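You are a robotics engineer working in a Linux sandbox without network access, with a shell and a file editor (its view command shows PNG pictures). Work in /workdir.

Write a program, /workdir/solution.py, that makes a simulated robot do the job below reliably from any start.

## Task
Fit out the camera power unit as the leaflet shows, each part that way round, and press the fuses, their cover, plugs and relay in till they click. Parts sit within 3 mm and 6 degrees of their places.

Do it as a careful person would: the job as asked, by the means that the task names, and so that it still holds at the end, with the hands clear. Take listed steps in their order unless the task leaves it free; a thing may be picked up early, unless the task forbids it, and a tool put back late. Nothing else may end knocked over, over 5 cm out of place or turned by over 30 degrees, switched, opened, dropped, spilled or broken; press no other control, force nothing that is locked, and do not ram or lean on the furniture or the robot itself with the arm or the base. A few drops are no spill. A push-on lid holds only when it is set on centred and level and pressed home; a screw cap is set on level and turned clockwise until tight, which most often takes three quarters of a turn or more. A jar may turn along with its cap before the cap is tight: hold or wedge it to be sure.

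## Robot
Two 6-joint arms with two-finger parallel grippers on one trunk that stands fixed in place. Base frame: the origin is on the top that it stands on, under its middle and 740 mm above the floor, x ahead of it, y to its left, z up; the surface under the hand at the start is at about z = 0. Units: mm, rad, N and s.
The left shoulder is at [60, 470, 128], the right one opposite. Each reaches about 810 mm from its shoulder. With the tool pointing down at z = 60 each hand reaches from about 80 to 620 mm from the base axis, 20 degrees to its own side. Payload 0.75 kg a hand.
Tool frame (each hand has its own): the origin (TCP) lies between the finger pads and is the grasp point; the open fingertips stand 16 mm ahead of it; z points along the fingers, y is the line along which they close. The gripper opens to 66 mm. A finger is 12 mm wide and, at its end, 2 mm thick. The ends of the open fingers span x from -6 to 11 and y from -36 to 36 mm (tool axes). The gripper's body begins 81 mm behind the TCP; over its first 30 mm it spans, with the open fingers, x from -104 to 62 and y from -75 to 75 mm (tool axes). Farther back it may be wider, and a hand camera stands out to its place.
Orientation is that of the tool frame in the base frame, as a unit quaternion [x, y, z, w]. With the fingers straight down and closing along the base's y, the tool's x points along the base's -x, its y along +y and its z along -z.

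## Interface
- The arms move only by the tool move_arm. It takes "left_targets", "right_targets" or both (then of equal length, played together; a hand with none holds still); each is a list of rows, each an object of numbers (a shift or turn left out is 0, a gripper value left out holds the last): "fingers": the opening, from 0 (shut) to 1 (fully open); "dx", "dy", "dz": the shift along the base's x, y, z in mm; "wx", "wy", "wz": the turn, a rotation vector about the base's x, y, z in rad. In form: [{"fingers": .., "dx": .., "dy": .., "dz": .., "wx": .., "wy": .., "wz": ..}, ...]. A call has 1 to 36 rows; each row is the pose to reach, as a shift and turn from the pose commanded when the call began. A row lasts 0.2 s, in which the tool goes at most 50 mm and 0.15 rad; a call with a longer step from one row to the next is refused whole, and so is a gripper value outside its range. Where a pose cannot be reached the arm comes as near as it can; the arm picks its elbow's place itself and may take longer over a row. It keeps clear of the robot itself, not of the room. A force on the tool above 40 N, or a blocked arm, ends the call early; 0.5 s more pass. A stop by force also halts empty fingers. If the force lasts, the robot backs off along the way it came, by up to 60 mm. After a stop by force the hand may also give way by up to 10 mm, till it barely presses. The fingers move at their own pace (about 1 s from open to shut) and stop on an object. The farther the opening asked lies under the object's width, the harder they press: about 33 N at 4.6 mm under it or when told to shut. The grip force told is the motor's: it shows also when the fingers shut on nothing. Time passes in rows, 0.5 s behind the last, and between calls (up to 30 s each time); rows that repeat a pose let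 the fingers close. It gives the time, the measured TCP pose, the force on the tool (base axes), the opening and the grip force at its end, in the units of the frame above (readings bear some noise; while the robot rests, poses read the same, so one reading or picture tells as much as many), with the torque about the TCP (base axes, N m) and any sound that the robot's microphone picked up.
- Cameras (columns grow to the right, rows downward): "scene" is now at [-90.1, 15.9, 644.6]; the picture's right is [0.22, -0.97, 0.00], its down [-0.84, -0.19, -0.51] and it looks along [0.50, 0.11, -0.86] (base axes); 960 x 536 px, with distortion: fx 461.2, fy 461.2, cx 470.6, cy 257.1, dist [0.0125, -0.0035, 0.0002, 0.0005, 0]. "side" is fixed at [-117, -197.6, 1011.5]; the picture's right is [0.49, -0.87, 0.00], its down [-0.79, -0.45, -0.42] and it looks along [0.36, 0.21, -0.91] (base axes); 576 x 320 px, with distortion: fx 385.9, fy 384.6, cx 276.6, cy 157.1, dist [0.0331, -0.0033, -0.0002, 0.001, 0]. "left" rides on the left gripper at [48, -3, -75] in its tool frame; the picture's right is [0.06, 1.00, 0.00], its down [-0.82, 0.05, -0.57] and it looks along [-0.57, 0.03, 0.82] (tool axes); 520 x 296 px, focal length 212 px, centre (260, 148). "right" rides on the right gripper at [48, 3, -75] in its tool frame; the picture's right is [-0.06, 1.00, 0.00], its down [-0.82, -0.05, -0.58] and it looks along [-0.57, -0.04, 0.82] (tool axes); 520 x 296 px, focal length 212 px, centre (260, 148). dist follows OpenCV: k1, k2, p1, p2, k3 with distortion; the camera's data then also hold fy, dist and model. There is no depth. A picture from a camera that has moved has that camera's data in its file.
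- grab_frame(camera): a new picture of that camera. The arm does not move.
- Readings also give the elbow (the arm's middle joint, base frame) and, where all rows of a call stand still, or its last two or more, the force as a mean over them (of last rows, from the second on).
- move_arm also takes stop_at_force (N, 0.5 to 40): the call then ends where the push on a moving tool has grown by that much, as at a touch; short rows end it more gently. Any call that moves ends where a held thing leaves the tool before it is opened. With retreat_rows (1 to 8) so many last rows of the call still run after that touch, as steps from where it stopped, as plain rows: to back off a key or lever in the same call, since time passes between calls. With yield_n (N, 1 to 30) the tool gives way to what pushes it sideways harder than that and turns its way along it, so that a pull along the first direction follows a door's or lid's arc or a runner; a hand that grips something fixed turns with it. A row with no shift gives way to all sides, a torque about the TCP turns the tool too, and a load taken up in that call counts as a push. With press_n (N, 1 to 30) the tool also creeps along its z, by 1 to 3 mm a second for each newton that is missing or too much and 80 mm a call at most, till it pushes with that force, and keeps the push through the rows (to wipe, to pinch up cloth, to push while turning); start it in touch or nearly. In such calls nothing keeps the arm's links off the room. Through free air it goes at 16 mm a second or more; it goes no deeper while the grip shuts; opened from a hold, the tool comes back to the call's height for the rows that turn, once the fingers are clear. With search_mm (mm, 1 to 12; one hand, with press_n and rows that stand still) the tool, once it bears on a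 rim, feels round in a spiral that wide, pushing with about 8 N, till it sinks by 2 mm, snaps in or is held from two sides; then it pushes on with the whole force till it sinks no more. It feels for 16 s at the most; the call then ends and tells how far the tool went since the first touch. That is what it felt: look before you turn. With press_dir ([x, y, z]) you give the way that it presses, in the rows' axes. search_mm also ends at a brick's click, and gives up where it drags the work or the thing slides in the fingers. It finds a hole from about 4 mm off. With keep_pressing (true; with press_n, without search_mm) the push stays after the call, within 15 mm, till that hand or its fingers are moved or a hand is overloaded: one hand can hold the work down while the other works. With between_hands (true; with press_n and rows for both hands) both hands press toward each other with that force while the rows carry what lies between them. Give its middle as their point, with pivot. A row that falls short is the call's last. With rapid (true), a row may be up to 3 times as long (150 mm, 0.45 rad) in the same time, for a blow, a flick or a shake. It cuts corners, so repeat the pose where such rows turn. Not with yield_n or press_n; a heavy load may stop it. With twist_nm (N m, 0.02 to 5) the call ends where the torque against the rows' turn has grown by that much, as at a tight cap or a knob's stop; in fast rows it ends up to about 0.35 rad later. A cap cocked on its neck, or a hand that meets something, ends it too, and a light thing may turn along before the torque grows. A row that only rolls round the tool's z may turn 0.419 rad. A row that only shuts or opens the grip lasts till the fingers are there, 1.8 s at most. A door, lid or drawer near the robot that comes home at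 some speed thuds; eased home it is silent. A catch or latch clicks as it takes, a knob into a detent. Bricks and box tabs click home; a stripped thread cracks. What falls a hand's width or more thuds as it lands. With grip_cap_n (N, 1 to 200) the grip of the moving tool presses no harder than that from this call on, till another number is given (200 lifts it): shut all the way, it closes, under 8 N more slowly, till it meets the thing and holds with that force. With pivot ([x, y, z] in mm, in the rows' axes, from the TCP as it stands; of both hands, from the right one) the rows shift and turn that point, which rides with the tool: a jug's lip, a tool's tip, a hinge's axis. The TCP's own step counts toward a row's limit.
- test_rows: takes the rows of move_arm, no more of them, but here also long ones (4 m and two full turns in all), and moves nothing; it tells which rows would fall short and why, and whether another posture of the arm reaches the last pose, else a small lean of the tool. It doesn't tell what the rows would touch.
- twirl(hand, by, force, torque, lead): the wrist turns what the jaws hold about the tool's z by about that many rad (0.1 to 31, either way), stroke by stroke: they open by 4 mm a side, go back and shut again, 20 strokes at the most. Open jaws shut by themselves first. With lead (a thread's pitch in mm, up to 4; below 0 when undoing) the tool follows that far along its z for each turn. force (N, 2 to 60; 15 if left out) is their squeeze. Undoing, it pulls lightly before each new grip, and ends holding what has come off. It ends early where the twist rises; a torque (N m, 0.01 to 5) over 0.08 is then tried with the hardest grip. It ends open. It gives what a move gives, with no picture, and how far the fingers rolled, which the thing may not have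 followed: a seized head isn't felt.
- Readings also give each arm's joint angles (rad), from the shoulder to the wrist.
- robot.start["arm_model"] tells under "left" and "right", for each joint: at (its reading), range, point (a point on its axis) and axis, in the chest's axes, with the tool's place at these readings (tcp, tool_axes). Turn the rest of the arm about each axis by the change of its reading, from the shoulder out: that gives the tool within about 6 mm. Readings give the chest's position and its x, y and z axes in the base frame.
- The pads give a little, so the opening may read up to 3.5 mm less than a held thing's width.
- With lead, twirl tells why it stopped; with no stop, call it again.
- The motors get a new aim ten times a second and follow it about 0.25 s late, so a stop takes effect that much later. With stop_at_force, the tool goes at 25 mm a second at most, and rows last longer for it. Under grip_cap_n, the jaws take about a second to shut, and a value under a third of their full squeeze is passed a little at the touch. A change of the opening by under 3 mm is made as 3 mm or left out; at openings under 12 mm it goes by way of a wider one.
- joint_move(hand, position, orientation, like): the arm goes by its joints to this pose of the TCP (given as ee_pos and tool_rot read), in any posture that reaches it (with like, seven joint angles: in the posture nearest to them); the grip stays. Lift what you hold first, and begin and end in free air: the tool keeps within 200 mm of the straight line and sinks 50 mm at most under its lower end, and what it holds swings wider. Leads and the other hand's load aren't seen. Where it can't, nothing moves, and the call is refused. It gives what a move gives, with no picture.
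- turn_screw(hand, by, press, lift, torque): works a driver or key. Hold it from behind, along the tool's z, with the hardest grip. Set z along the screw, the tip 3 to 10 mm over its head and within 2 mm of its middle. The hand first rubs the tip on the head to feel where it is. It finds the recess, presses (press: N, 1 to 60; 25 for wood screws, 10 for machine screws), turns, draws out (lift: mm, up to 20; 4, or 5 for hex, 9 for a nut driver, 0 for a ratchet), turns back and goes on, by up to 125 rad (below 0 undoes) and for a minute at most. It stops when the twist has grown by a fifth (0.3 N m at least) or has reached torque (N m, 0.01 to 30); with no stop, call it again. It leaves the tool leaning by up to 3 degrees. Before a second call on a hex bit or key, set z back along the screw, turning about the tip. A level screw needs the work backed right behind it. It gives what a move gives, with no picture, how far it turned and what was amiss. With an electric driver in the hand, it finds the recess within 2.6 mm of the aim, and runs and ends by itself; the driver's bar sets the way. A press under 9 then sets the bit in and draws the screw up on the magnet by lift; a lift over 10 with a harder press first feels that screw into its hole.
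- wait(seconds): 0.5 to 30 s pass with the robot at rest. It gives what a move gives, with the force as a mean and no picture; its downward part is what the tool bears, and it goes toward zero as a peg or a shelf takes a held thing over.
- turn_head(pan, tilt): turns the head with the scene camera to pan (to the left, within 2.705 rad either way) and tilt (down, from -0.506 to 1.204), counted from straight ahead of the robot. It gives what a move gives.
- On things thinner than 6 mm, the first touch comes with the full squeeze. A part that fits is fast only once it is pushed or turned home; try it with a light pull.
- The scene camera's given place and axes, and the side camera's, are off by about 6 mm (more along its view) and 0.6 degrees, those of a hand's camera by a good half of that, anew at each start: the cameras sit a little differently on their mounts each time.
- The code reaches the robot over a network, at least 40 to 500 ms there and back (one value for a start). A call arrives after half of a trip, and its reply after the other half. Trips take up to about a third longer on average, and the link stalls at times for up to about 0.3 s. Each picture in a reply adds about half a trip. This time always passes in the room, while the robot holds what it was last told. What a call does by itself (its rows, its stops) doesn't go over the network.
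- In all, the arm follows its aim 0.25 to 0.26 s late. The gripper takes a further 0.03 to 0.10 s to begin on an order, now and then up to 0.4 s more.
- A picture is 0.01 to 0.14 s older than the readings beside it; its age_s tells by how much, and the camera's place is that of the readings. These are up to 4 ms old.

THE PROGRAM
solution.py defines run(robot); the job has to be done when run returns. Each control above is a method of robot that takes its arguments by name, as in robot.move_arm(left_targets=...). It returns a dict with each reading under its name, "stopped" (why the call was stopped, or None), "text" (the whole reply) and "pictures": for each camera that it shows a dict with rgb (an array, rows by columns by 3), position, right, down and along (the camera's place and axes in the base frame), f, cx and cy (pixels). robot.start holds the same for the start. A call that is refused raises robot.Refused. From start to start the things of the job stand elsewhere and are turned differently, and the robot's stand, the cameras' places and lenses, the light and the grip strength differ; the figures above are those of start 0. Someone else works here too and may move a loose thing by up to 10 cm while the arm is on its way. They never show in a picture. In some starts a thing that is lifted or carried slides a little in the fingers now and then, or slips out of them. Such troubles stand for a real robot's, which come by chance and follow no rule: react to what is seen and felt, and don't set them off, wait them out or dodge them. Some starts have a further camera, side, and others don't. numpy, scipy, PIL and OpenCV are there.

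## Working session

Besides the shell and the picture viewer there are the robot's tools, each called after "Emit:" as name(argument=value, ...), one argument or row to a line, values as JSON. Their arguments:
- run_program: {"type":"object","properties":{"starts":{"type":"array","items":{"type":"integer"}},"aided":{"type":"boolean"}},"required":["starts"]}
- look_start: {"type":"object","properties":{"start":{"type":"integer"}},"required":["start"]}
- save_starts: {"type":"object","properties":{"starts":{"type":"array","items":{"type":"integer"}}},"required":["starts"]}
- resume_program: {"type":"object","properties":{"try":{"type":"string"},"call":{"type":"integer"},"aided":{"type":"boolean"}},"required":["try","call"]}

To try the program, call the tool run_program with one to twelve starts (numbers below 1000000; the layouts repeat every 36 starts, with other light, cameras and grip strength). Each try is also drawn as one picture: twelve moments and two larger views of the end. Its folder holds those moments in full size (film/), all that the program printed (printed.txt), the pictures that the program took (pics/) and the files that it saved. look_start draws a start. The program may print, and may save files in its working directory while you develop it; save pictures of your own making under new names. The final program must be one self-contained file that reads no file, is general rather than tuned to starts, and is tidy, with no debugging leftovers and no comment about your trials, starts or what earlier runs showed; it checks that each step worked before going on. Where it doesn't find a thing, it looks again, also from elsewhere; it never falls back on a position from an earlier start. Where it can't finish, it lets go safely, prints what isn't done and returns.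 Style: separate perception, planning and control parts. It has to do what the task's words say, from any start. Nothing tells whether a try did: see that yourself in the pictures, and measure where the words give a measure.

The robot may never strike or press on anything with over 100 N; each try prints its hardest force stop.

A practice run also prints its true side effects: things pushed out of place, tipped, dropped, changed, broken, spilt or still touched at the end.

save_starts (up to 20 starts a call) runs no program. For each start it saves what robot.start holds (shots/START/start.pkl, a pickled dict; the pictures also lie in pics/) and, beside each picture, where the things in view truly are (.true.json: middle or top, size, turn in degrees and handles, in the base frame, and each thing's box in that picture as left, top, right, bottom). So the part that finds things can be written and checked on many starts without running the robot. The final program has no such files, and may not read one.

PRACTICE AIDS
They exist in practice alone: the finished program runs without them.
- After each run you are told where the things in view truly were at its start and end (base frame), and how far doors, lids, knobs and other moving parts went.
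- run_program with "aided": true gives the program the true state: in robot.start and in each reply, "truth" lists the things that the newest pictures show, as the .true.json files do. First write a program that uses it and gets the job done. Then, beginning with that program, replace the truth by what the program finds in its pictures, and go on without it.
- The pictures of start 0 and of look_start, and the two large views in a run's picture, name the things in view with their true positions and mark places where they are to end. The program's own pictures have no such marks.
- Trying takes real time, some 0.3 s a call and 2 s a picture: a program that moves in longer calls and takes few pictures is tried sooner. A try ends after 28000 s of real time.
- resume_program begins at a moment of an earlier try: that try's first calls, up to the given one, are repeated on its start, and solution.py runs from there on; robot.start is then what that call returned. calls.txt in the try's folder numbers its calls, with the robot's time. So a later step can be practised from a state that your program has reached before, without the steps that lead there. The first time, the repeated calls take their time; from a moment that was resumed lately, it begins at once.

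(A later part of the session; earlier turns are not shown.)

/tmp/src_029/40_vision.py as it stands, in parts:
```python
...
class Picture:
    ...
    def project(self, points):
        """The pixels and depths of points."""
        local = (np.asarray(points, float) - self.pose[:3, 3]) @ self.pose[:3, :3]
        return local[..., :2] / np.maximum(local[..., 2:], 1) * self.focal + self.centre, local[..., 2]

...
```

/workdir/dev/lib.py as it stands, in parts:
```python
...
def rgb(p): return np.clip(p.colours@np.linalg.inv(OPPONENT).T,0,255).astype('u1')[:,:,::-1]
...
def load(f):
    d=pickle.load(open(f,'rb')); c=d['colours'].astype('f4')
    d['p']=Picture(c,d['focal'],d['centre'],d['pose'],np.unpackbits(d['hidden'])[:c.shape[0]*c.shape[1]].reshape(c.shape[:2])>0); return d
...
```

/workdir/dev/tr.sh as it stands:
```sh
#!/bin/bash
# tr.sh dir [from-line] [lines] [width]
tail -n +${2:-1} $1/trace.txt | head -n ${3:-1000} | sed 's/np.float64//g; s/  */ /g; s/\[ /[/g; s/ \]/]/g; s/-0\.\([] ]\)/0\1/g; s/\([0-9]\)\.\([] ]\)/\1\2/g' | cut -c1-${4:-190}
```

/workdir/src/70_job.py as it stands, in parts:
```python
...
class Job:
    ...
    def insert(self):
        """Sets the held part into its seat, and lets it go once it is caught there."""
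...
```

```bash
cd /workdir; cat src/60_control.py; cat build.py; ls dev
```

```text
# ======================================================================================
# Control
# ======================================================================================

class Trouble(Exception):
    """A step that did not work out."""


class NoWay(Trouble):
    """A move that was not begun, as no way was found for it."""


class Friction:
    """Each joint trails its command: it rests `sag` past it, less `play` in the way that it last moved."""

    DRIFT = np.array([0.0015, 0.006, 0.004, 0.003, 0.003, 0.002])
    NOISE = np.array([0.001, 0.0015, 0.0018, 0.003, 0.0025, 0.003])

    def __init__(self):
        self.state = np.c_[np.zeros(6), [0.003, 0.018, 0.008, 0.004, 0.005, 0.004]]
        self.doubt = np.array([np.diag([size, size / 2]) ** 2 for size in self.DRIFT])

    @property
    def play(self):
        return self.state[:, 1]

    def sag(self, q):
        usual = np.array([0, -0.005, 0.006, 0, 0.001, 0]) + [0, 0.0032, 0, 0.022, 0.005, 0] * Kinematics.weight_torques(q)
        return usual + self.state[:, 0]

    def command(self, q, ways):
        return q - self.sag(q) + ways * self.play

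    def forget(self, amount):
        self.doubt += np.array([np.diag([size, size / 5]) ** 2 for size in self.DRIFT * min(amount + 0.25, 1.5)])

    def learn(self, q, command, ways):
        misses = np.clip(command - self.command(q, ways), -0.03, 0.03)
        for joint in np.flatnonzero(ways):
            slope = np.array([1.0, -ways[joint]])
            gain = self.doubt[joint] @ slope / (slope @ self.doubt[joint] @ slope + self.NOISE[joint] ** 2)
            self.state[joint] -= gain * misses[joint]
            self.doubt[joint] -= np.outer(gain, slope @ self.doubt[joint])
        self.state[:, 1] = np.clip(self.play, 0.001, 0.03)


class Arm:
    """Moves one arm by its true pose, with the joints' friction made up for."""

    def __init__(self, robot, side):
        self.robot, self.side = robot, side
        self.kinematics, self.friction = Kinematics(side), Friction()
        self.sounds = []
        self.note(robot.start)
        self.kinematics.note_camera(self.read_pose, robot.start["pictures"][side]["position"])
        self.aim, self.sure = self.read_pose, False

    def note(self, reply):
        trace_text(reply)  #dev
        self.reply = reply
        self.read_pose = make_pose(reply[f"{self.side}_ee_pos"], Rotation.from_quat(reply[f"{self.side}_tool_rot"]).as_matrix())
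        self.q = self.kinematics.read_joints(self.read_pose)
        self.gap = reply[f"{self.side}_finger_gap"]
        self.force = np.array(reply[f"{self.side}_wrist_force"])
        self.listen(reply)

    def listen(self, reply):
        for line in reply.get("text", "").splitlines():
            if line.startswith("heard"):
                self.sounds += line.replace(",", " ").split()[1:]

    @property
    def pose(self):
        return self.kinematics.true_pose(self.q)

    def look(self, gap=None):
        """A picture from the hand, placed where the camera truly is, with the fingers hidden."""
        reply = self.robot.grab_frame(camera=self.side)
        self.listen(reply)
        picture = Picture.develop(reply["pictures"][self.side])
        self.q = self.kinematics.read_joints(picture.pose @ inverse(self.kinematics.read_mount))
        picture.pose = self.pose @ self.kinematics.mount
        picture.hidden = finger_mask(picture, self.kinematics.mount, gap or self.gap)
        return picture

    def settle(self):
        """Gives the arm an absolute aim in free air, so that the aim is known again."""
        aim = self.kinematics.read_pose(self.friction.command(self.q, 0))
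        try:
            self.note(self.robot.joint_move(hand=self.side, position=aim[:3, 3].tolist(),
                                            orientation=Rotation.from_matrix(aim[:3, :3]).as_quat().tolist()))
        except self.robot.Refused as refusal:
            trace("REFUSED", refusal)  #dev
            return
        self.aim, self.sure = aim, not self.reply["stopped"]

    def send(self, poses, gap=None, **options):
        """Plays aims as rows; False where the arm was stopped or fell short."""
        aims = [self.aim]
        for pose in poses:
            start, step = aims[-1], step_between(aims[-1], pose)
            parts = int(max(np.linalg.norm(step[:3]) / 48, np.linalg.norm(step[3:]) / 0.145)) + 1
            aims += [moved(start, step * (part + 1) / parts) for part in range(parts)]
        aims = aims[1:]
        while aims:
            rows = []
            while aims and len(rows) < 36 and np.linalg.norm((step := step_between(self.aim, aims[0]))[3:]) < 2.8:
                last = aims.pop(0)
                rows.append(dict(zip(("dx", "dy", "dz", "wx", "wy", "wz"), step.round(5).tolist())))
                if gap is not None:
                    rows[-1]["fingers"] = float(np.clip(gap / FULL_GAP, 0, 1))
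            self.note(self.robot.move_arm(**{f"{self.side}_targets": rows}, **options))
            self.aim = last
            if self.reply["stopped"] or "out of reach" in self.reply["text"]:
                self.aim, self.sure = self.read_pose, False
                return False
        return True

    def follow(self, path, gap=None, free=True):
        """Goes through the joint readings, a row each; a move through free air tells more about the friction."""
        anchor, ways, commands = self.q.copy(), np.zeros(6), []
        for q in path:
            moving = abs(q - anchor) > 0.001
            ways[moving], anchor[moving] = np.sign(q - anchor)[moving], q[moving]
            commands.append(self.friction.command(q, ways))
        self.friction.forget(abs(path[-1] - self.q).max())
        done = self.send([self.kinematics.read_pose(command) for command in commands + commands[-1:]], gap)
        if done and free and self.sure:
            self.friction.learn(self.q, commands[-1], ways)
        return done

    def move(self, goal, speed=12.0, **options):
        """A short straight move; speed is per row."""
        path = straight_path(self.kinematics, self.pose, goal, speed)
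        return path is not None and self.follow(path, **options)

    def push(self, pose, force):
        """Bears down with the fingertips, with about this force once the tool has come to the pose."""
        q = self.kinematics.true_joints(pose)
        torques = -force * self.kinematics.push_slopes(q, TIP)[2] / 1000
        aim = self.kinematics.read_pose(self.friction.command(q, np.clip(torques / 0.5, -1, 1)) + torques / STIFFNESS)
        return self.send([moved(self.aim, step_between(self.aim, aim) * share) for share in (0.5, 1, 1, 1)])

    def feel_in(self, force):
        """Feels round in a small spiral, with the held part on a rim, till the part sinks."""
        self.send([self.aim] * 2, press_n=force, search_mm=4, press_dir=[0, 0, -1])
        self.aim, self.sure = self.read_pose, False
        trace("  felt in", self.pose[:3, 3], self.force)  #dev
        self.settle()
        trace("  settled", self.pose[:3, 3], self.force)  #dev

    def set_gap(self, gap):
        return self.send([self.aim], gap)

    def rise(self, height, speed=8.0):
        """Goes straight up, out of touch with anything."""
        goal = shift(z=height) @ self.pose
        for _ in range(3):
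            self.move(goal, speed, free=False)
            if not self.sure:
                self.settle()
            if self.pose[2, 3] > goal[2, 3] - 5:
                break


@dataclass
class Hold:
    """A part in a hand. `grasp` is the tool's pose in the part's frame as it was taken, and `tool` as last seen."""
    arm: Arm
    part: Part
    grip: Grip
    origin: np.ndarray
    grasp: np.ndarray
    tool: np.ndarray
    loose: bool = False

    @property
    def pose(self):
        return self.arm.pose @ inverse(self.tool)

    def take_as_upside_down(self):
        over = half_turn(self.part.shape, 0)
        self.origin, self.grasp, self.tool = self.origin @ over, over @ self.grasp, over @ self.tool

    def firm(self):
        return abs(self.arm.gap + 1.5 - self.grip.width) < 3.5


class Cell:
    """Both arms, moved among what is known of the table. One works while the other waits at its side."""

    def __init__(self, robot, scene):
        self.robot, self.scene = robot, scene
        self.arms = {side: Arm(robot, side) for side in ("left", "right")}
        self.planners = {side: Planner(arm.kinematics, scene) for side, arm in self.arms.items()}
        self.calibrated, self.parked, self.ways_back = set(), set(), {}

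    def travel(self, side, pose, gap=None, hold=None):
        self.park("right" if side == "left" else "left")
        self.parked.discard(side)
        self._go(self.arms[side], pose, gap, hold)

    def park(self, side):
        if side not in self.parked:
            self._go(self.arms[side], shift(300, 470 if side == "left" else -470, 250) @ DOWN, FULL_GAP)
            self.parked.add(side)

    def _go(self, arm, pose, gap, hold=None):
        balls, skip, speed = hand_balls(max(arm.gap, gap or 0)), [], 34.0
        if hold is not None:
            balls, skip, speed = np.vstack([balls, load_balls(hold.part.shape, hold.tool)]), [hold.part], 24.0
        if not arm.sure:
            arm.settle()
        planner, back = self.planners[arm.side], self.ways_back.get(arm.side, [])
        retreat = back if back and abs(back[0] - arm.q).max() < 0.1 and planner.clearance(back, balls, skip).min() > 0 else []
        for first in ([], retreat) if retreat else ([],):
            for margin in (12.0, 5.0) if arm.side in self.calibrated else (28.0, 14.0):
                path = planner.route(first[-1] if first else arm.q, pose, balls, margin, speed, skip)
                if path is not None:
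                    self.ways_back[arm.side] = path[::-1] + [first[-1] if first else arm.q]
                    if not arm.follow(first + path, gap):
                        raise Trouble("the arm was stopped on its way")
                    return
        raise NoWay("the arm has no free way")

    def survey(self, pan=0.1):
        """Takes a picture of the whole table from the head, with both arms out of the way."""
        for side in self.arms:
            self.park(side)
        self.robot.turn_head(pan=pan, tilt=0.98)
        self.scene.update(Picture.develop(self.robot.grab_frame(camera="scene")["pictures"]["scene"]))

    def view(self, side, point, distance, earlier=(), skip=()):
        """A picture of a point from the hand, if possible from another side than the earlier pictures."""
        views = [view for farther in (0, 35) for view in self.planners[side].views(point, distance + farther, skip=skip)]
        views = views or self.planners[side].views(point, distance + 70, (-25, 0, 25, 45), 8.0, skip)
        for view in ranked(views, self.arms[side].q, [unit(picture.pose[:3, 3] - point) for picture in earlier])[:4]:
            with suppress(NoWay):
                self.travel(side, view.pose, FULL_GAP)
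                return self.arms[side].look()
        raise Trouble("the hand's camera can't get a view")

    def calibrate(self, side):
        """Learns where a hand truly is, from pictures of the chassis; the left hand's findings set the frame."""
        if side in self.calibrated:
            return
        arm, chassis = self.arms[side], self.scene.chassis.pose
        views = [view for target in apply(chassis, [[-40, 60, 15], [-40, -60, 15], [30, 0, 15]]) for distance in (165, 230)
                 for view in self.planners[side].views(target, distance, (-25, 0, 25, 45), 24) if view.blocked > -4]
        shots = []
        for view in spread_views(views, arm.q, 10):
            with suppress(NoWay):
                self.travel(side, view.pose, FULL_GAP)
                picture = arm.look()
                shots.append((arm.q, picture))
        found = shots and calibrate(arm.kinematics, shots, arm.gap, chassis, self.scene.seated())
        if not shots or found is None or np.linalg.norm((found - chassis)[:3, 3]) > 40:
            arm.kinematics.errors = Kinematics.USUAL_ERRORS
            for q, picture in shots: keep("cal " + side, picture, [("chassis", found)], q=q)  #dev
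            raise Trouble("the hand's camera does not find the chassis")
        trace("calibrated", side, step_between(chassis, found))  #dev
        if side == "left":
            self.scene.anchor(found)
        else:
            arm.kinematics.move_foot(chassis @ inverse(found))
        self.calibrated.add(side)
import sys,glob,re
"""build.py [final | experiment-file]"""
mode=sys.argv[1] if len(sys.argv)>1 else 'dev'
text=''.join(open(f).read() for f in sorted(glob.glob('/workdir/src/[1-8]*.py')))
if mode=='final':
    text=''.join(l for l in text.splitlines(True) if not l.rstrip().endswith('#dev'))
else:
    text+=open('/workdir/dev/devtools.py').read()
    if mode!='dev': text+=open(mode).read()
open('/workdir/solution.py','w').write(text.rstrip()+'\n'); compile(text,'solution.py','exec'); print(len(text.splitlines()),'lines')
a1.py
an1.py
an2.py
an3.py
an4.pkl
an4.py
an4b.pkl
an5.py
ba1.pkl
ba1.py
ba2.pkl
ba2.py
base2.py
big.py
crops.pkl
crops.py
crops2.py
devtools.py
drops.pkl
e10.py
e11.py
e12.py
e13.py
e14.py
e20.py
e21.py
e22.py
e23.py
e30.py
e31.py
e32.py
e5.py
e6.py
e7.py
e8.py
e9.py
ed.py
ex1.py
ex2.py
ex3.py
ex4.py
ex_base.py
ex_view.py
f1.py
f2.py
fall.py
fc.py
fd.py
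fe.py
feas.py
felt.py
ff.py
fg.py
fh.pkl
fh.py
fing.py
fn.py
fo.py
fv.py
h1.py
h2.py
i1.py
i2.py
kin0.py
kv.py
lib.py
m1.py
m2.py
m3.py
m4.py
m5.py
m6.py
mont.py
p1.py
p2.py
p3.py
q1.py
r1.py
r2.py
r3.py
rect.py
s1.py
s2.py
s3.py
s4.py
s5.py
s6.py
s7.py
s8.py
sv.py
t1.pkl
t1.py
t2.py
t3.pkl
t3.py
t4.py
t5.pkl
t5.py
t6.py
tr.sh
track0.py
truthworld.py
w1.py
w2.py
w3.py
w4.py
w5.py
w6.py
```

```bash
cd /workdir; cat dev/devtools.py; cat dev/e32.py; cat dev/lib.py | head -60; cat dev/p1.py; cat dev/kv.py
```

```text
import pickle,time,os,builtins
np.set_printoptions(precision=1,suppress=True,linewidth=220)
_T0=time.time(); _N=[0]; _R=[None]; D=np.array([1,1,1,57,57,57]); STATE=None
def trace(*a):
    with open('trace.txt','a') as f: print('%4d %4d %3d'%(time.time()-_T0,_R[0].n if _R[0] else 0,_N[0]),*[round(float(x),2) if isinstance(x,(float,np.floating)) else x for x in a],file=f)
def keep(name,picture=None,items=(),**more):
    _N[0]+=1; os.makedirs('keep',exist_ok=True); d=dict(more,truth=_R[0].truth)
    if picture is not None: d.update(colours=picture.colours.astype('f2'),focal=picture.focal,centre=picture.centre,pose=picture.pose,hidden=np.packbits(picture.hidden),items=list(items))
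    pickle.dump(d,open('keep/%03d_%s.pkl'%(_N[0],name.replace(' ','_')),'wb')); return _N[0]
def trace_text(reply):
    odd=[l for l in reply.get('text','').splitlines() if not l.startswith(('clock','left_','right_','chest','head pan','stops so far','hardest press','left joints allow','right joints allow','taken'))]
    if odd: trace('TEXT',' | '.join(odd).replace('; the commanded pose is now the measured one','')[:300])
class Counted:
    def __init__(s,robot): s._r=robot; s.n=0; s.start=robot.start if not STATE else dict(robot.start,pictures={h:dict(position=apply(make_pose(robot.start[h+'_ee_pos'],Rotation.from_quat(robot.start[h+'_tool_rot']).as_matrix()),Kinematics(h).read_mount[:3,3])) for h in ('left','right')}); s.Refused=robot.Refused; s.truth=None; s.chassis=[]; _R[0]=s
    def __getattr__(s,name):
        f=getattr(s._r,name)
        def g(*a,**k):
            s.n+=1; r=f(*a,**k)
            if name=='grab_frame':
                s.truth=r.get('truth'); s.chassis=[t for t in s.truth or [] if t['name']=='power unit chassis'] or s.chassis
            return r
        return g
NAMES={'supply':'supply module','battery':'backup battery','plug':'output plug','relay':'blue relay'}
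def truth_note(job,part):
    T=_R[0].truth
    if not T: return ''
    ch=[t for t in T if t['name']=='power unit chassis']; ts=[t for t in T if t['name']==NAMES.get(part.kind.name,part.kind.name)]
    if not ts or not ch: return ''
    C=shift(*ch[0]['centre'][:2])@turn(2,ch[0]['yaw']*DEG+np.pi/2); want=apply(C@part.seat,part.shape.centre)
    t=min(ts,key=lambda t:np.linalg.norm(np.array(t['centre'])-want)); return 'TRUE %s y%d t%d'%((np.array(t['centre'])-want).round(1),t['yaw'],t.get('tilt',0))
def _pack(t): return ({id(STAND):'stand',id(LEAFLET):'leaflet'}.get(id(t.shape)) or [(l,h,(60,60,60)) for l,h in zip(t.shape.low,t.shape.high)],t.pose,t.doubt)
def _unpack(b,T,u): return Thing(STAND if b=='stand' else LEAFLET if b=='leaflet' else Shape(b,50),T,u)
def checkpoint(name,job):
    c,s=job.cell,job.scene; n=_R[0].n; os.makedirs('keep',exist_ok=True)
    d=dict(n=n,N=_N[0],arms={h:dict(errors=a.kinematics.errors,mount=a.kinematics.mount,rm=a.kinematics.read_mount,fs=a.friction.state.copy(),fd=a.friction.doubt.copy(),aim=a.aim,sure=a.sure,sounds=list(a.sounds)) for h,a in c.arms.items()},
           cal=set(c.calibrated),parked=set(c.parked),chassis=s.chassis.pose,step=s.camera_step,tones=None if s.last_overview is None else s.last_overview.tone.astype('f2'),
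           parts=[(p.pose,p.doubt,p.seat,p.seated,p.done,p.last_seen,p.clicked,p.tumbled) for p in s.parts],scenery=[_pack(t) for t in s.scenery],clutter=[_pack(t) for t in s.clutter])
    h=job.hold; d['hold']=h and (h.arm.side,s.parts.index(h.part),(h.grip.pose,h.grip.width,h.grip.depth,h.grip.cost,h.grip.up),h.origin,h.grasp,h.tool)
    pickle.dump(d,open('keep/state_%d.pkl'%n,'wb')); trace('CHECKPOINT',n,name)
def restore(job,path):
    d=pickle.load(open(path,'rb')); c,s=job.cell,job.scene; s.chassis.pose=d['chassis']; c.calibrated,c.parked=d['cal'],d['parked']; s.camera_step=d['step']
    for p in s.parts: p.table_before=None if d['tones'] is None else d['tones'].astype('f4')
    for h,x in d['arms'].items():
        a=c.arms[h]; a.kinematics.errors,a.kinematics.mount,a.friction.state,a.friction.doubt,a.aim,a.sure,a.sounds=x['errors'],x['mount'],x['fs'],x['fd'],x['aim'],x['sure'],x['sounds']; a.kinematics.read_mount=x.get('rm',a.kinematics.read_mount)
    for p,x in zip(s.parts,d['parts']): p.pose,p.doubt,p.seat,p.seated,p.done,p.last_seen,p.clicked,p.tumbled=(*x,False)[:8]
    s.scenery=[_unpack(*x) for x in d['scenery']]; s.clutter=[_unpack(*x) for x in d['clutter']]
    h=d.get('hold'); job.hold=h and Hold(c.arms[h[0]],s.parts[h[1]],Grip(*h[2]),*h[3:])
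    return d
def resumed(job):
    if STATE: d=restore(job,STATE); _R[0].n=d['n']; _N[0]=d['N']
    return job

def judge(robot):
    robot.turn_head(pan=0.1,tilt=0.98); T=robot.grab_frame(camera='scene').get('truth')
    if not T: return
    pickle.dump(T,open('keep/end.pkl','wb'))
    if not robot.chassis: return
    ch=robot.chassis[0]; C=shift(*ch['centre'][:2])@turn(2,ch['yaw']*DEG+np.pi/2); bad=[]
    for p in parts_in_order():
        want=apply(C@p.seat,p.shape.centre); ts=[t for t in T if t['name']==NAMES.get(p.kind.name,p.kind.name)]
        if not ts: bad.append(p.kind.name+' unseen'); continue
        t=min(ts,key=lambda t:np.linalg.norm(np.array(t['centre'])-want)); off=np.array(t['centre'])-want
        yaw=t['yaw']-ch['yaw']; span=360/p.kind.ways_round; yaw=(yaw+span/2)%span-span/2
        if np.linalg.norm(off[:2])>2.5 or abs(off[2])>1.6 or t.get('tilt',0)>4 or abs(yaw)>4: bad.append('%s %s y%d t%d'%(p.kind.name,off.round(0),yaw,t.get('tilt',0)))
    trace('VERDICT','GOOD' if not bad else 'BAD %d: '%len(bad)+'; '.join(bad[:3]))
import os
_S=int(os.getcwd().split('_start')[-1])
def run(robot):
    robot=Counted(robot); job=resumed(Job(robot)); rng=np.random.default_rng(_S+1000); sc=job.scene
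    real=job.insert; todo={p for p in sc.parts if rng.random()<(0.8 if not p.kind.small else 0.45)}
    def drop():
        hold=job.hold; part=hold.part; arm=job.left; pl=job.cell.planners['left']; C=sc.chassis.pose
        if part not in todo: return real()
        todo.discard(part)
        way=best_seat(pl,part,C,hold.tool,hold.grip.width)[0] or 0
        goal=shift(z=part.kind.rim+14)@seats_of(part,C)[way]@hold.tool
        balls=np.vstack([hand_balls(arm.gap),load_balls(part.shape,hold.tool)])
        path=pl.route(arm.q,goal,balls,12,24,[part]) or []
        cs=[apply(arm.kinematics.true_pose(q)@inverse(hold.tool),part.shape.centre) for q in path]
        ok=[i for i,c in enumerate(cs) if np.all(abs(apply(inverse(C),c)[:2])<(105,130))]
        if not ok: return real()
        i=rng.choice(ok); arm.follow(path[:i+1]); job.cell.ways_back.clear()
        arm.set_gap(min(66,hold.grip.width+14)); trace('DROP',part.kind.name,apply(inverse(C),cs[i]))
        raise Trouble('test drop')
    job.insert=drop
    try:
        for part in sc.parts:
            if not job.attempt(job.fit,part): trace('FAILED',part.kind.name); job.get_clear()
    finally:
        job.finish(); judge(robot)
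import glob,pickle,sys,os,time,json
sys.path.insert(0,'/workdir/dev'); sys.path.insert(0,'/workdir')
from mont import mont
import numpy as np; VERBOSE=[True]; D=np.array([1,1,1,57,57,57])
def trace(*a):
    if VERBOSE[0]: print(*a)
def keep(*a,**k): pass
for _f in sorted(glob.glob('/workdir/src/[1-8]*.py')): exec(compile(open(_f).read(),_f,'exec'))
np.set_printoptions(precision=2,suppress=True,linewidth=200)
def rgb(p): return np.clip(p.colours@np.linalg.inv(OPPONENT).T,0,255).astype('u1')[:,:,::-1]
def draw(p,items,s=2,mask=False,im=None):
    im=cv2.resize(rgb(p) if im is None else im,None,fx=s,fy=s,interpolation=cv2.INTER_CUBIC)
    if mask:
        c=cv2.findContours(cv2.resize(p.hidden.astype('u1'),None,fx=s,fy=s),cv2.RETR_LIST,cv2.CHAIN_APPROX_SIMPLE)[0]; cv2.drawContours(im,c,-1,(0,255,255),1)
    for sh,T in items:
        e=edges_as_seen(p,sh,T); uv=p.project(apply(T,e.points))[0]
        for a,b in zip(uv-e.tangents*.6,uv+e.tangents*.6): cv2.line(im,tuple(np.int32(((a+.5)*s-.5)*16)),tuple(np.int32(((b+.5)*s-.5)*16)),(255,0,255),1,cv2.LINE_AA,4)
    return im
def trace_text(r): pass
def shapes():
    d={p.kind.name:p.shape for p in parts_in_order()}; d.update(chassis=CHASSIS,stand=STAND); return d
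def load(f):
    d=pickle.load(open(f,'rb')); c=d['colours'].astype('f4')
    d['p']=Picture(c,d['focal'],d['centre'],d['pose'],np.unpackbits(d['hidden'])[:c.shape[0]*c.shape[1]].reshape(c.shape[:2])>0); return d
def zoomed(p,point,span,items=(),half=150,gain=1.0):
    px,depth=p.project(point); z=2*half/(span*p.focal/depth)
    v=Picture(p.colours,p.focal,p.centre,p.pose).crop(px,half,z); v.colours=v.colours*gain; a=rgb(v).copy()
    for sh,T in items:
        e=edges_as_seen(p,sh,T)
        for u in v.project(apply(T,e.points))[0]: cv2.circle(a,tuple(np.int32(np.clip(u,-99,999)*16)),14,(255,0,255),-1,cv2.LINE_AA,4)
    return a[::-1,::-1].copy()
def rectify(p,T,xr,yr,h,s=6,axes=(0,1,2),step=10):
    X,Y=np.meshgrid(np.arange(xr[0],xr[1],1/s),np.arange(yr[1],yr[0],-1/s)); P=np.zeros(X.shape+(3,)); P[...,axes[0]]=X; P[...,axes[1]]=Y; P[...,axes[2]]=h
    a=rgb(Picture(p.sample(p.project(apply(T,P))[0]),1,0,None)).copy()
    if step:
        for x in range(int(np.ceil(xr[0]/step))*step,int(xr[1]),step): cv2.line(a,(int((x-xr[0])*s),0),(int((x-xr[0])*s),8),(255,0,255),1); cv2.putText(a,str(x),(int((x-xr[0])*s)-8,a.shape[0]-3),0,.35,(255,0,255))
        for y in range(int(np.ceil(yr[0]/step))*step,int(yr[1]),step): cv2.line(a,(0,int((yr[1]-y)*s)),(8,int((yr[1]-y)*s)),(255,0,255),1); cv2.putText(a,str(y),(10,int((yr[1]-y)*s)+4),0,.35,(255,0,255))
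    return a
from lib import *
exec(open('/workdir/dev/devtools.py').read().split('def _pack')[1].join(['def _pack','']).split('def resumed')[0])
class FakeRobot:
    Refused=RuntimeError
    def __init__(s,n=0): s.start=pickle.load(open('/workdir/shots/%d/start.pkl'%n,'rb'))
def job_at(path):
    j=Job(FakeRobot()); restore(j,path); return j
if __name__=='__main__':
    print(sorted(glob.glob('runs/023_start5/keep/state*')))
    j=job_at('runs/023_start5/keep/state_123.pkl' if len(sys.argv)<2 else sys.argv[1]); part=j.scene.parts[2]
    d=load(sorted(glob.glob('runs/023_start5/keep/*look_purple*'))[3]); part.pose=d['items'][0][1]
    st=j.scene.stand()[0]; print('stand',st.pose[:3,3],heading(st.pose[:3,0])*57,st.doubt,'part in stand',(inverse(st.pose)@part.pose).round(2))
    for t in j.scene.things([part]): 
        dd=t.shape.distances(apply(inverse(t.pose),[part.centre]))[0]
        if dd<40: print('near',t.shape.size,t.centre,t.doubt,dd)
    for side in ('left','right'):
        pl=j.cell.planners[side]
        for g in grips_on(part.kind,part.pose):
            if pl.posture(part.pose@g.pose) is not None: 
                r=opening_for(pl,part,part.pose,g)
                if r[1]>-4.5: print(side,g.width,round(g.depth,1),round(g.cost,2),g.fitting,np.round(r,1))
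    cv2.imwrite('view/a.png',zoomed(d['p'],part.centre,110,[(STAND,st.pose),(part.shape,part.pose)],300))
"""kv.py run-dir span(0=whole) cols overlay numbers..."""
from lib import *
S=shapes(); run=sys.argv[1]; span=float(sys.argv[2]); ims=[]; lab=[]
for n in sys.argv[5:]:
    for f in sorted(glob.glob(f'{run}/keep/{int(n):03d}_*' if n.isdigit() else f'{run}/keep/*{n}*')):
        d=load(f); it=[(S[k],T) for k,T in d['items'] if T is not None]; ov=it if sys.argv[4]=='1' else []
        if span: ims.append(zoomed(d['p'],apply(it[0][1],it[0][0].centre),span,ov,120))
        else: ims.append(draw(d['p'],ov,1.5 if int(sys.argv[3])<3 else 1)[::-1,::-1].copy())
        lab.append(os.path.basename(f)[:-4])
mont(ims,int(sys.argv[3]),1,False,labels=lab)
```

```bash
cd /workdir; ls runs/032_start33 runs/032_start33/keep | head -40; dev/tr.sh runs/032_start33 1 60 220
```

```text
runs/032_start33:
calls.txt
film
film.png
keep
pics
printed.txt
solution.py
trace.txt

runs/032_start33/keep:
001_survey.pkl
002_survey.pkl
003_survey.pkl
004_survey.pkl
005_survey.pkl
006_survey.pkl
007_survey.pkl
008_survey.pkl
009_survey.pkl
010_survey.pkl
011_survey.pkl
012_survey.pkl
013_survey.pkl
014_survey.pkl
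015_survey.pkl
016_survey.pkl
017_survey.pkl
018_survey.pkl
019_survey.pkl
020_survey.pkl
021_survey.pkl
022_survey.pkl
023_survey.pkl
024_survey.pkl
025_survey.pkl
026_survey.pkl
027_survey.pkl
028_survey.pkl
029_survey.pkl
 0 0 0 CHECKPOINT 0 fit supply
 17 6 1 spotted fuse 83 (420 466) batt 82 (235 421) supp 71 (302 527) plug 95 (361 -47) plug 93 (189 -199) plug 93 (451 84) plug 92 (414 173) purp 92 (142 366) red 88 (427 -57) oran 69 (95 -55) rela 59 (-8 -78) pink 50 (
 40 20 1 TEXT the left upper arm leant on something, up to 77 N | stopped in row 21 (left hand): the arm was blocked (upper arm on something outside)
 40 20 1 TROUBLE the arm was stopped on its way
 41 21 1 TEXT the left upper arm leant on something, up to 6 N
 47 25 2 chassis from the head 0.87 266 [0 0 0 0 0 0]
 74 25 2 spotted fuse 82 (419 469) batt 82 (235 421) supp 72 (300 528) plug 95 (361 -47) plug 93 (189 -199) plug 93 (451 84) plug 92 (414 173) purp 91 (142 366) red 88 (427 -57) oran 71 (95 -55) rela 60 (-8 -78) pink 55 
 74 25 2 CHECKPOINT 25 fit supply
 79 27 3 chassis from the head 0.87 267 [0 0 0 0 0 0]
 105 27 3 spotted batt 84 (233 419) fuse 82 (418 466) supp 72 (303 529) plug 95 (361 -47) plug 94 (189 -199) plug 93 (451 84) purp 91 (142 366) plug 91 (414 173) red 89 (427 -57) oran 71 (95 -55) rela 60 (-8 -78) pink 55
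 128 41 3 TEXT the left upper arm leant on something, up to 77 N | stopped in row 21 (left hand): the arm was blocked (upper arm on something outside)
 128 41 3 TROUBLE the arm was stopped on its way
 129 42 3 TEXT the left upper arm leant on something, up to 33 N
 136 46 4 chassis from the head 0.86 265 [0 0 0 0 0 0]
 153 46 4 spotted fuse 82 (420 465) batt 82 (235 421) supp 72 (300 528) plug 95 (361 -47) plug 93 (189 -199) plug 92 (451 84) purp 91 (142 366) plug 91 (414 173) red 87 (427 -57) oran 72 (95 -55) rela 60 (-8 -78) pink 53
 153 46 4 CHECKPOINT 46 fit supply
 158 48 5 chassis from the head 0.85 262 [0 0 0 0 0 0]
 187 48 5 spotted fuse 82 (420 466) batt 82 (235 421) supp 72 (303 529) plug 95 (361 -47) plug 94 (189 -199) plug 93 (451 84) purp 91 (142 366) plug 91 (414 173) red 88 (427 -57) oran 71 (95 -55) rela 60 (-8 -78) pink 53
 212 62 5 TEXT the left upper arm leant on something, up to 75 N | stopped in row 21 (left hand): the arm was blocked (upper arm on something outside)
 212 62 5 TROUBLE the arm was stopped on its way
 212 63 5 TEXT the left upper arm leant on something, up to 23 N
 220 67 6 chassis from the head 0.86 265 [0 0 0 0 0 0]
 249 67 6 spotted fuse 83 (419 466) batt 83 (235 421) supp 72 (303 529) plug 95 (361 -47) plug 93 (189 -199) plug 93 (451 84) purp 92 (141 366) plug 91 (414 173) red 87 (427 -57) oran 71 (95 -55) rela 60 (-8 -78) pink 54
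 249 67 6 CHECKPOINT 67 fit supply
 254 69 7 chassis from the head 0.87 267 [0 0 0 0 0 0]
 285 69 7 spotted fuse 83 (420 467) batt 82 (235 421) supp 71 (302 529) plug 95 (361 -47) plug 94 (189 -199) plug 93 (451 84) plug 92 (414 173) purp 91 (141 366) red 88 (427 -57) oran 71 (95 -55) rela 60 (-8 -78) pink 54
 309 83 7 TEXT the left upper arm leant on something, up to 74 N | stopped in row 21 (left hand): the arm was blocked (upper arm on something outside)
 309 83 7 TROUBLE the arm was stopped on its way
 310 84 7 TEXT the left upper arm leant on something, up to 5 N
 316 88 8 chassis from the head 0.88 271 [0 0 0 0 0 0]
 338 88 8 spotted batt 82 (235 421) fuse 80 (417 467) supp 71 (302 529) plug 95 (361 -47) plug 94 (189 -199) plug 93 (414 173) plug 92 (451 84) purp 91 (142 366) red 88 (427 -57) oran 71 (95 -55) rela 60 (-8 -78) pink 54
 338 88 8 CHECKPOINT 88 fit supply
 343 90 9 chassis from the head 0.86 265 [0 0 0 0 0 0]
 361 90 9 spotted batt 84 (233 419) fuse 82 (419 466) supp 72 (303 529) plug 95 (361 -47) plug 94 (189 -199) plug 93 (451 84) plug 92 (414 173) purp 91 (142 366) red 88 (427 -57) oran 71 (95 -55) rela 60 (-8 -78) pink 53
 385 104 9 TEXT the left upper arm leant on something, up to 76 N | stopped in row 21 (left hand): the arm was blocked (upper arm on something outside)
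 385 104 9 TROUBLE the arm was stopped on its way
 385 105 9 TEXT the left upper arm leant on something, up to 12 N
 392 109 10 chassis from the head 0.87 267 [0 0 0 0 0 0]
 410 109 10 spotted fuse 82 (420 466) batt 82 (235 421) supp 72 (300 527) plug 95 (361 -47) plug 94 (189 -199) plug 93 (451 84) purp 91 (142 366) plug 91 (414 173) red 88 (427 -57) oran 71 (95 -55) rela 60 (-8 -78) pink 
 410 109 10 CHECKPOINT 109 fit supply
 414 111 11 chassis from the head 0.85 262 [0 0 0 0 0 0]
 431 111 11 spotted batt 82 (235 421) fuse 82 (420 467) supp 70 (302 529) plug 95 (361 -47) plug 94 (189 -199) plug 93 (451 84) plug 91 (414 173) purp 91 (141 366) red 87 (427 -57) oran 71 (95 -55) rela 60 (-8 -78) pink 
 454 125 11 TEXT the left upper arm leant on something, up to 96 N | stopped in row 21 (left hand): the arm was blocked (upper arm on something outside)
 454 125 11 TROUBLE the arm was stopped on its way
 460 130 12 chassis from the head 0.87 267 [0 0 0 0 0 0]
 487 130 12 spotted fuse 82 (420 465) batt 81 (233 421) supp 71 (302 529) plug 95 (361 -47) plug 94 (189 -199) plug 93 (451 84) purp 91 (142 366) plug 91 (414 173) red 87 (427 -57) oran 71 (95 -55) rela 60 (-8 -78) pink 
 487 130 12 CHECKPOINT 130 fit supply
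 492 132 13 chassis from the head 0.86 264 [0 0 0 0 0 0]
 519 132 13 spotted batt 84 (233 419) fuse 82 (419 465) supp 72 (300 528) plug 95 (361 -47) plug 94 (189 -199) plug 93 (451 84) purp 92 (141 366) plug 91 (414 173) red 88 (427 -57) oran 71 (95 -55) rela 60 (-8 -78) pink 
 541 146 13 TEXT the left upper arm leant on something, up to 97 N | stopped in row 21 (left hand): the arm was blocked (upper arm on something outside)
 541 146 13 TROUBLE the arm was stopped on its way
 548 151 14 chassis from the head 0.87 267 [0 0 0 0 0 0]
 575 151 14 spotted batt 82 (235 421) fuse 81 (421 467) supp 71 (302 529) plug 95 (361 -47) plug 94 (189 -199) plug 93 (451 84) plug 92 (414 173) purp 92 (142 366) red 87 (427 -57) oran 72 (95 -55) rela 60 (-8 -78) pink 
 575 151 14 CHECKPOINT 151 fit supply
 579 153 15 chassis from the head 0.88 270 [0 0 0 0 0 0]
 593 153 15 spotted batt 83 (235 421) fuse 82 (420 468) supp 71 (302 529) plug 95 (361 -47) plug 94 (189 -199) plug 92 (451 84) plug 91 (414 173) purp 91 (141 366) red 88 (427 -57) oran 71 (95 -55) rela 60 (-8 -78) pink 
 613 167 15 TEXT the left upper arm leant on something, up to 101 N | stopped in row 21 (left hand): the arm was blocked (upper arm on something outside)
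 613 167 15 TROUBLE the arm was stopped on its way
 613 167 15 FAILED supply
 613 167 15 CHECKPOINT 167 fit battery
```

View /workdir/runs/032_start33/film.png

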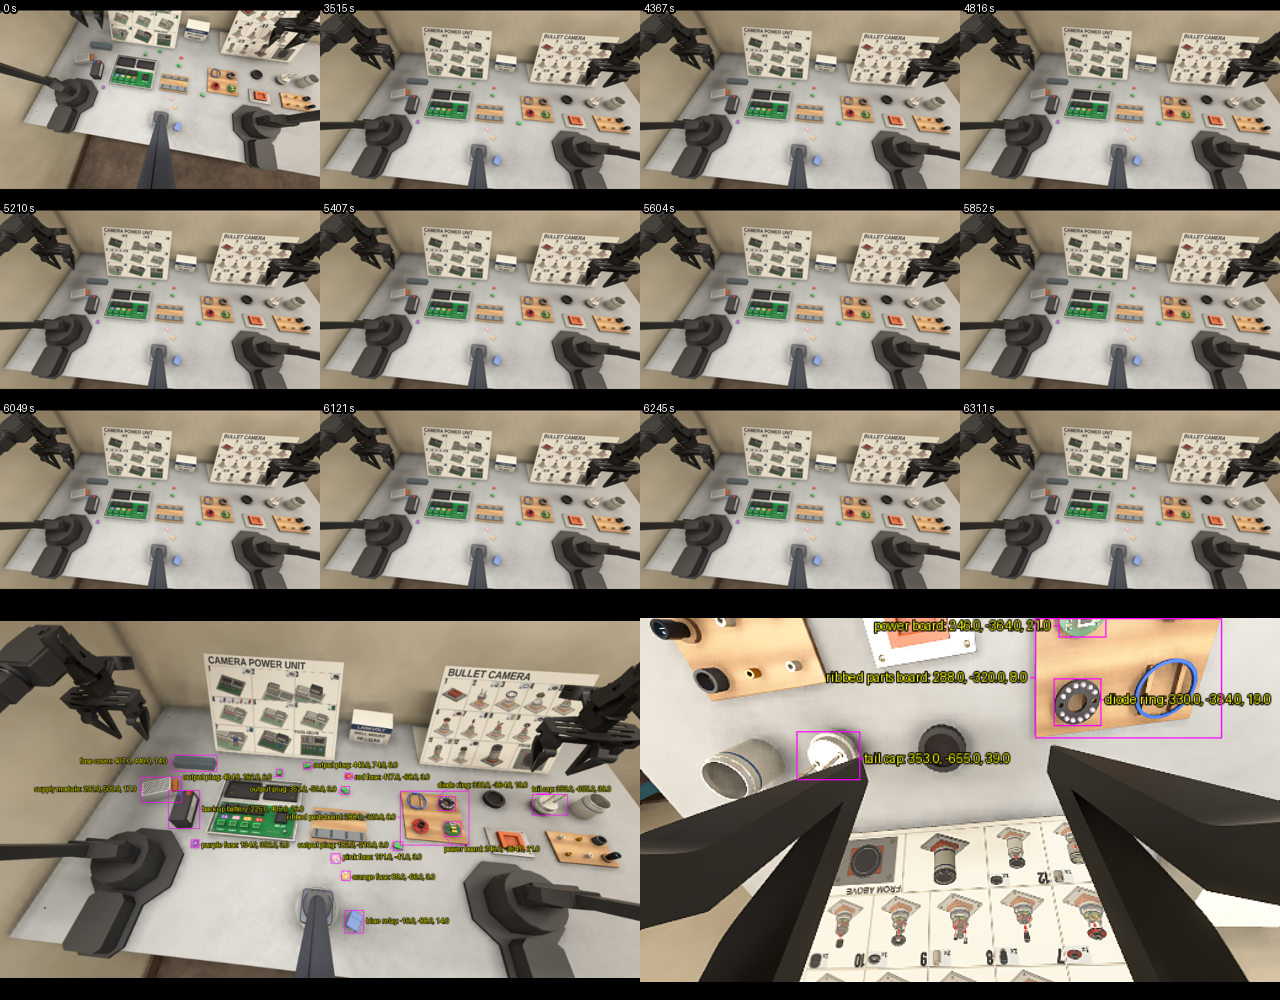

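```bash
cd /workdir; head -c 3000 runs/032_start33/calls.txt | cut -c1-200; cat layouts.txt | head -50 | cut -c1-250; ls runs/032_start33/film; ls shots/33 shots/33/pics
```

```text
1 0.8 s joint_move
2 3.2 s move_arm
3 4.0 s joint_move
4 6.2 s move_arm
5 7.5 s turn_head
6 7.5 s grab_frame
7 19.0 s move_arm
8 19.1 s grab_frame
9 23.8 s move_arm
10 23.8 s grab_frame
11 28.9 s move_arm
12 29.0 s grab_frame
13 34.7 s move_arm
14 34.8 s grab_frame
15 39.9 s move_arm
16 40.0 s grab_frame
17 47.5 s move_arm
18 51.5 s move_arm
19 51.6 s grab_frame
20 56.5 s move_arm
21 57.3 s joint_move
22 63.8 s move_arm
23 67.0 s move_arm
24 68.1 s turn_head
25 68.2 s grab_frame
26 76.0 s turn_head
27 76.0 s grab_frame
28 86.4 s move_arm
29 86.5 s grab_frame
30 91.2 s move_arm
31 91.3 s grab_frame
32 96.3 s move_arm
33 96.4 s grab_frame
34 102.1 s move_arm
35 102.2 s grab_frame
36 107.3 s move_arm
37 107.4 s grab_frame
38 115.0 s move_arm
39 119.1 s move_arm
40 119.2 s grab_frame
41 124.1 s move_arm
42 124.9 s joint_move
43 131.3 s move_arm
44 134.5 s move_arm
45 135.6 s turn_head
46 135.7 s grab_frame
47 143.3 s turn_head
48 143.4 s grab_frame
49 153.9 s move_arm
50 154.0 s grab_frame
51 158.7 s move_arm
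52 158.8 s grab_frame
53 163.8 s move_arm
54 163.9 s grab_frame
55 169.6 s move_arm
56 169.7 s grab_frame
57 174.8 s move_arm
58 174.9 s grab_frame
59 182.4 s move_arm
60 186.7 s move_arm
61 186.7 s grab_frame
62 191.5 s move_arm
63 192.3 s joint_move
64 199.0 s move_arm
65 202.0 s move_arm
66 203.1 s turn_head
67 203.2 s grab_frame
68 210.7 s turn_head
69 210.7 s grab_frame
70 221.1 s move_arm
71 221.2 s grab_frame
72 225.9 s move_arm
73 225.9 s grab_frame
74 231.1 s move_arm
75 231.1 s grab_frame
76 236.8 s move_arm
77 236.9 s grab_frame
78 242.0 s move_arm
79 242.1 s grab_frame
80 249.7 s move_arm
81 253.7 s move_arm
82 253.8 s grab_frame
83 258.6 s move_arm
84 259.4 s joint_move
85 266.1 s move_arm
86 269.1 s move_arm
87 270.2 s turn_head
88 270.3 s grab_frame
89 277.9 s turn_head
90 277.9 s grab_frame
91 288.3 s move_arm
92 288.3 s grab_frame
93 293.0 s move_arm
94 293.1 s grab_frame
95 298.2 s move_arm
96 298.3 s grab_frame
97 304.0 s move_arm
98 304.1 s grab_frame
99 309.2 s move_arm
100 309.3 s grab_frame
101 316.9 s move_arm
102 320.9 s move_arm
103 321.0 s grab_frame
104 325.8 s move_arm
105 326.6 s joint_move
106 333.1 s move_arm
107 336.3 s move_arm
108 337.4 s turn_head
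109 337.5 s grab_frame
110 345.1 s turn_head
111 345.2 s grab_frame
112 355.5 s move_arm
113 355.6 s grab_frame
114 360.3 s move_arm
115 360.4 s grab_frame
116 365.5 s move_arm
117 365.6 s grab_frame
118 371.2 s move_arm
119 371.3 s grab_frame
120 376.4 s move_arm
121 376.5 s grab_frame
122 384.1 s move_arm
123 388.1 s move_arm
124 388.2 s grab_frame
125 393.0 s move_arm
126 393.8 s joint_move
127 400.3 s move_arm
128 403.6 s move_arm
129 404.7 s turn_head
130 404.8 s grab_frame
131 412.4 s turn_head
132 412.5 s grab_frame
133 423.0 s move_arm
134 423.1 s grab_frame
135 427.8 s move_arm
136 427.9 s grab_frame
137 433.0 s move_arm
138 433.1 s grab_frame
139 438.8 s move_arm
140 438.9 s grab_frame
141 444.0 s move_arm
142 444.1 s grab_frame
143 451.6 s move_arm
144 455
--- 0 ['scene', 'right', 'left', 'side'] [0.223, 1.038] [-90.1  15.9 644.6] [310.3, 171.6, 282.2] [335.6, -112.8, 244.5]
    supply module [58.0, 185.0, 17.0] [99.0, 52.0, 34.0] -68.0 0 
    backup battery [425.0, 315.0, 26.0] [97.0, 43.0, 52.0] 66.0 0 
    purple fuse [262.0, -303.0, 3.0] [5.0, 19.0, 19.0] 141.0 90 
    pink fuse [158.0, -50.0, 3.0] [5.0, 19.0, 19.0] -170.0 90 
    orange fuse [231.0, -50.0, 3.0] [5.0, 19.0, 19.0] -62.0 90 
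    red fuse [393.0, -111.0, 3.0] [5.0, 19.0, 19.0] -25.0 90 
    output plug [449.0, 132.0, 6.0] [16.0, 12.0, 23.0] 156.0 90 
    output plug [346.0, -159.0, 6.0] [16.0, 12.0, 23.0] -103.0 90 
    output plug [451.0, 37.0, 6.0] [16.0, 12.0, 23.0] -66.0 90 
    output plug [437.0, -194.0, 6.0] [16.0, 12.0, 23.0] -71.0 90 
    blue relay [167.0, 27.0, 14.0] [28.0, 28.0, 36.0] 30.0 90 
    fuse cover [216.0, 313.0, 14.0] [133.0, 34.0, 28.0] -138.0 0 
    fuse stand [278.0, -145.0, 8.0] [160.0, 110.0, 15.0] -90.0 0 
    power unit chassis [313.0, 100.0, 11.0] [250.0, 200.0, 23.0] -90.0 0 
    leaflet [594.0, 185.0, 133.0] [420.0, 193.0, 265.0] -85.0 0 
    sensor board [296.0, -376.0, 23.0] [46.0, 46.0, 14.0] -90.0 0 
--- 1 ['scene', 'right', 'left', 'side'] [0.351, 1.068] [-96.1  23.4 645. ] [344.9, 83.0, 240.4] [355.6, -220.3, 238.5]
    supply module [250.0, 389.0, 17.0] [99.0, 52.0, 34.0] 155.0 0 
    backup battery [125.0, 2.0, 26.0] [97.0, 43.0, 52.0] 4.0 0 
    purple fuse [481.0, -242.0, 3.0] [5.0, 19.0, 19.0] 131.0 90 
    pink fuse [249.0, -210.0, 6.0] [5.0, 19.0, 19.0] -84.0 110 
    orange fuse [361.0, -206.0, 6.0] [5.0, 19.0, 19.0] 1.0 110 
    red fuse [424.0, -159.0, 3.0] [5.0, 19.0, 19.0] -32.0 90 
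    output plug [182.0, -187.0, 6.0] [16.0, 12.0, 23.0] -123.0 90 
    output plug [99.0, -121.0, 6.0] [16.0, 12.0, 23.0] -77.0 90 
    output plug [163.0, -130.0, 6.0] [16.0, 12.0, 23.0] -87.0 90 
    output plug [524.0, -204.0, 6.0] [16.0, 12.0, 23.0] 21.0 90 
    blue relay [503.0, 165.0, 14.0] [28.0, 28.0, 36.0] 145.0 90 
    fuse cover [419.0, 331.0, 14.0] [133.0, 34.0, 28.0] -70.0 0 
    power unit chassis [313.0, 100.0, 11.0] [250.0, 200.0, 23.0] -90.0 0 
    fuse stand [302.0, -126.0, 8.0] [160.0, 110.0, 15.0] -91.0 0 
    sealing ring [380.0, -376.0, 18.0] [58.0, 58.0, 4.0] -90.0 0 
    sensor board [296.0, -376.0, 23.0] [46.0, 46.0, 14.0] -90.0 0 
--- 2 ['scene', 'right', 'left', 'side'] [0.093, 1.079] [-93.    6.3 644.3] [276.6, 314.5, 329.3] [395.9, -469.8, 204.7]
    supply module [238.0, 414.0, 17.0] [99.0, 52.0, 34.0] 153.0 0 
    backup battery [360.0, 402.0, 26.0] [97.0, 43.0, 52.0] -67.0 0 
    purple fuse [340.0, -56.0, 6.0] [5.0, 19.0, 19.0] 20.0 100 
    pink fuse [316.0, -184.0, 3.0] [5.0, 19.0, 19.0] 64.0 90 
    orange fuse [374.0, 32.0, 3.0] [5.0, 19.0, 19.0] -1.0 90 
    red fuse [139.0, 158.0, 3.0] [5.0, 19.0, 19.0] 98.0 90 
    output plug [83.0, -70.0, 6.0] [16.0, 12.0, 23.0] 88.0 90 
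    output plug [70.0, 78.0, 6.0] [16.0, 12.0, 23.0] 108.0 90 
    output plug [116.0, 258.0, 6.0] [16.0, 12.0, 23.0] 17.0 90 
    output plug [75.0, 143.0, 6.0] [16.0, 12.0, 23.0] -1.0 90 
    blue relay [378.0, -122.0, 14.0] [28.0, 28.0, 36.0] 174.0 90 
    fuse cover [515.0, 535.0, 14.0] [133.0, 34.0, 28.0] 142.0 0 
    diode ring [380.0, -364.0, 19.0] [46.0, 46.0, 6.0] -90.0 0 
    power board [296.0, -364.0, 21.0] [46.0, 46.0, 11.0] -90.0 0 
    ribbed parts board [338.0, -320.0, 8.0] [170.0, 160.0, 16.0] -90.0 0 
00_0s.png
01_3515s.png
02_4367s.png
03_4816s.png
04_5210s.png
05_5407s.png
06_5604s.png
07_5852s.png
08_6049s.png
09_6121s.png
10_6245s.png
11_6311s.png
shots/33:
pics
start.pkl

shots/33/pics:
000_left.json
000_left.png
000_left.true.json
000_right.json
000_right.png
000_right.true.json
000_scene.json
000_scene.png
000_scene.true.json
000_side.json
000_side.png
000_side.true.json
```

```bash
cd /workdir; export OMP_NUM_THREADS=1; cat > dev/x1.py <<'E'
from p1 import *
import glob
for r in sorted(glob.glob('runs/032_start*')+glob.glob('runs/029_start*')+glob.glob('runs/030_start*')):
    fs=sorted(glob.glob(r+'/keep/state_*.pkl'),key=lambda f:int(f.split('_')[-1][:-4]))
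    out=[]
    for f in fs[1:40]:
        d=pickle.load(open(f,'rb'))
        w=[T[1,3] for b,T,u in d['scenery'] if u==8.0]
        out.append(int(w[0]) if w else None)
    print(r,None if d['chassis'] is None else d['chassis'][:2,3].round(0),sorted(set(out),key=str))
E
python3 dev/x1.py; grep -c . runs/032_start33/trace.txt; grep -l 'leant' runs/0[23]*/trace.txt
```

```text
runs/029_start0 [314.  97.] [578, 580]
runs/029_start10 [232. 119.] [582]
runs/029_start11 [309.  99.] [580]
runs/029_start12 [323. 100.] [584]
runs/029_start13 [323. 100.] []
runs/029_start15 [318. 101.] [584]
runs/029_start2 [314. 202.] [684]
runs/029_start5 [317. 202.] [684]
runs/029_start6 [174. -70.] [584]
runs/029_start7 [315.  99.] [582]
runs/029_start8 [318.  99.] [582]
runs/029_start9 [316.  97.] [578, 580]
runs/030_start13 [306.  96.] [576]
runs/030_start16 [318. 100.] [584]
runs/030_start17 [309. 105.] [588]
runs/030_start18 [308. 100.] [582]
runs/030_start19 [319. 107.] [588, 590]
runs/030_start20 [320. 108.] [590]
runs/030_start21 [311. 150.] [632]
runs/030_start22 [311.  98.] [578]
runs/030_start23 [313.  98.] [580]
runs/030_start24 [322. 105.] [588]
runs/030_start25 [311. 103.] [586]
runs/030_start26 [307. 105.] [588]
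runs/032_start0 [313.  97.] [580]
runs/032_start27 [318.  95.] [576]
runs/032_start28 [312.  98.] [580]
runs/032_start29 [313.  98.] [582]
runs/032_start30 [316. 102.] [584]
runs/032_start31 [266. 153.] [636]
runs/032_start32 [317.  96.] [578]
runs/032_start33 [271. 212.] [None]
runs/032_start34 [303.  99.] [580]
runs/032_start35 [255. 146.] [628]
runs/032_start5 [317. 202.] [684]
runs/032_start6 [316. 102.] [584]
735
runs/032_start33/trace.txt
```

```bash
cd /workdir; export OMP_NUM_THREADS=1; python3 - <<'E'
import sys; sys.path.insert(0,'dev')
from lib import *
d=load('runs/032_start33/keep/001_survey.pkl'); p=d['p']
im=rgb(p).copy()
for y in (560,600,640,680,720):
    pts=np.array([[x,y,0] for x in range(-100,700,50)],float); uv=p.project(pts)[0]
    cv2.polylines(im,[uv.astype('i4')],False,(255,0,255),1); cv2.putText(im,str(y),tuple(uv[8].astype(int)),0,.4,(0,0,255))
cv2.imwrite('view/a.png',im)
E
```

```text
(no output)
```

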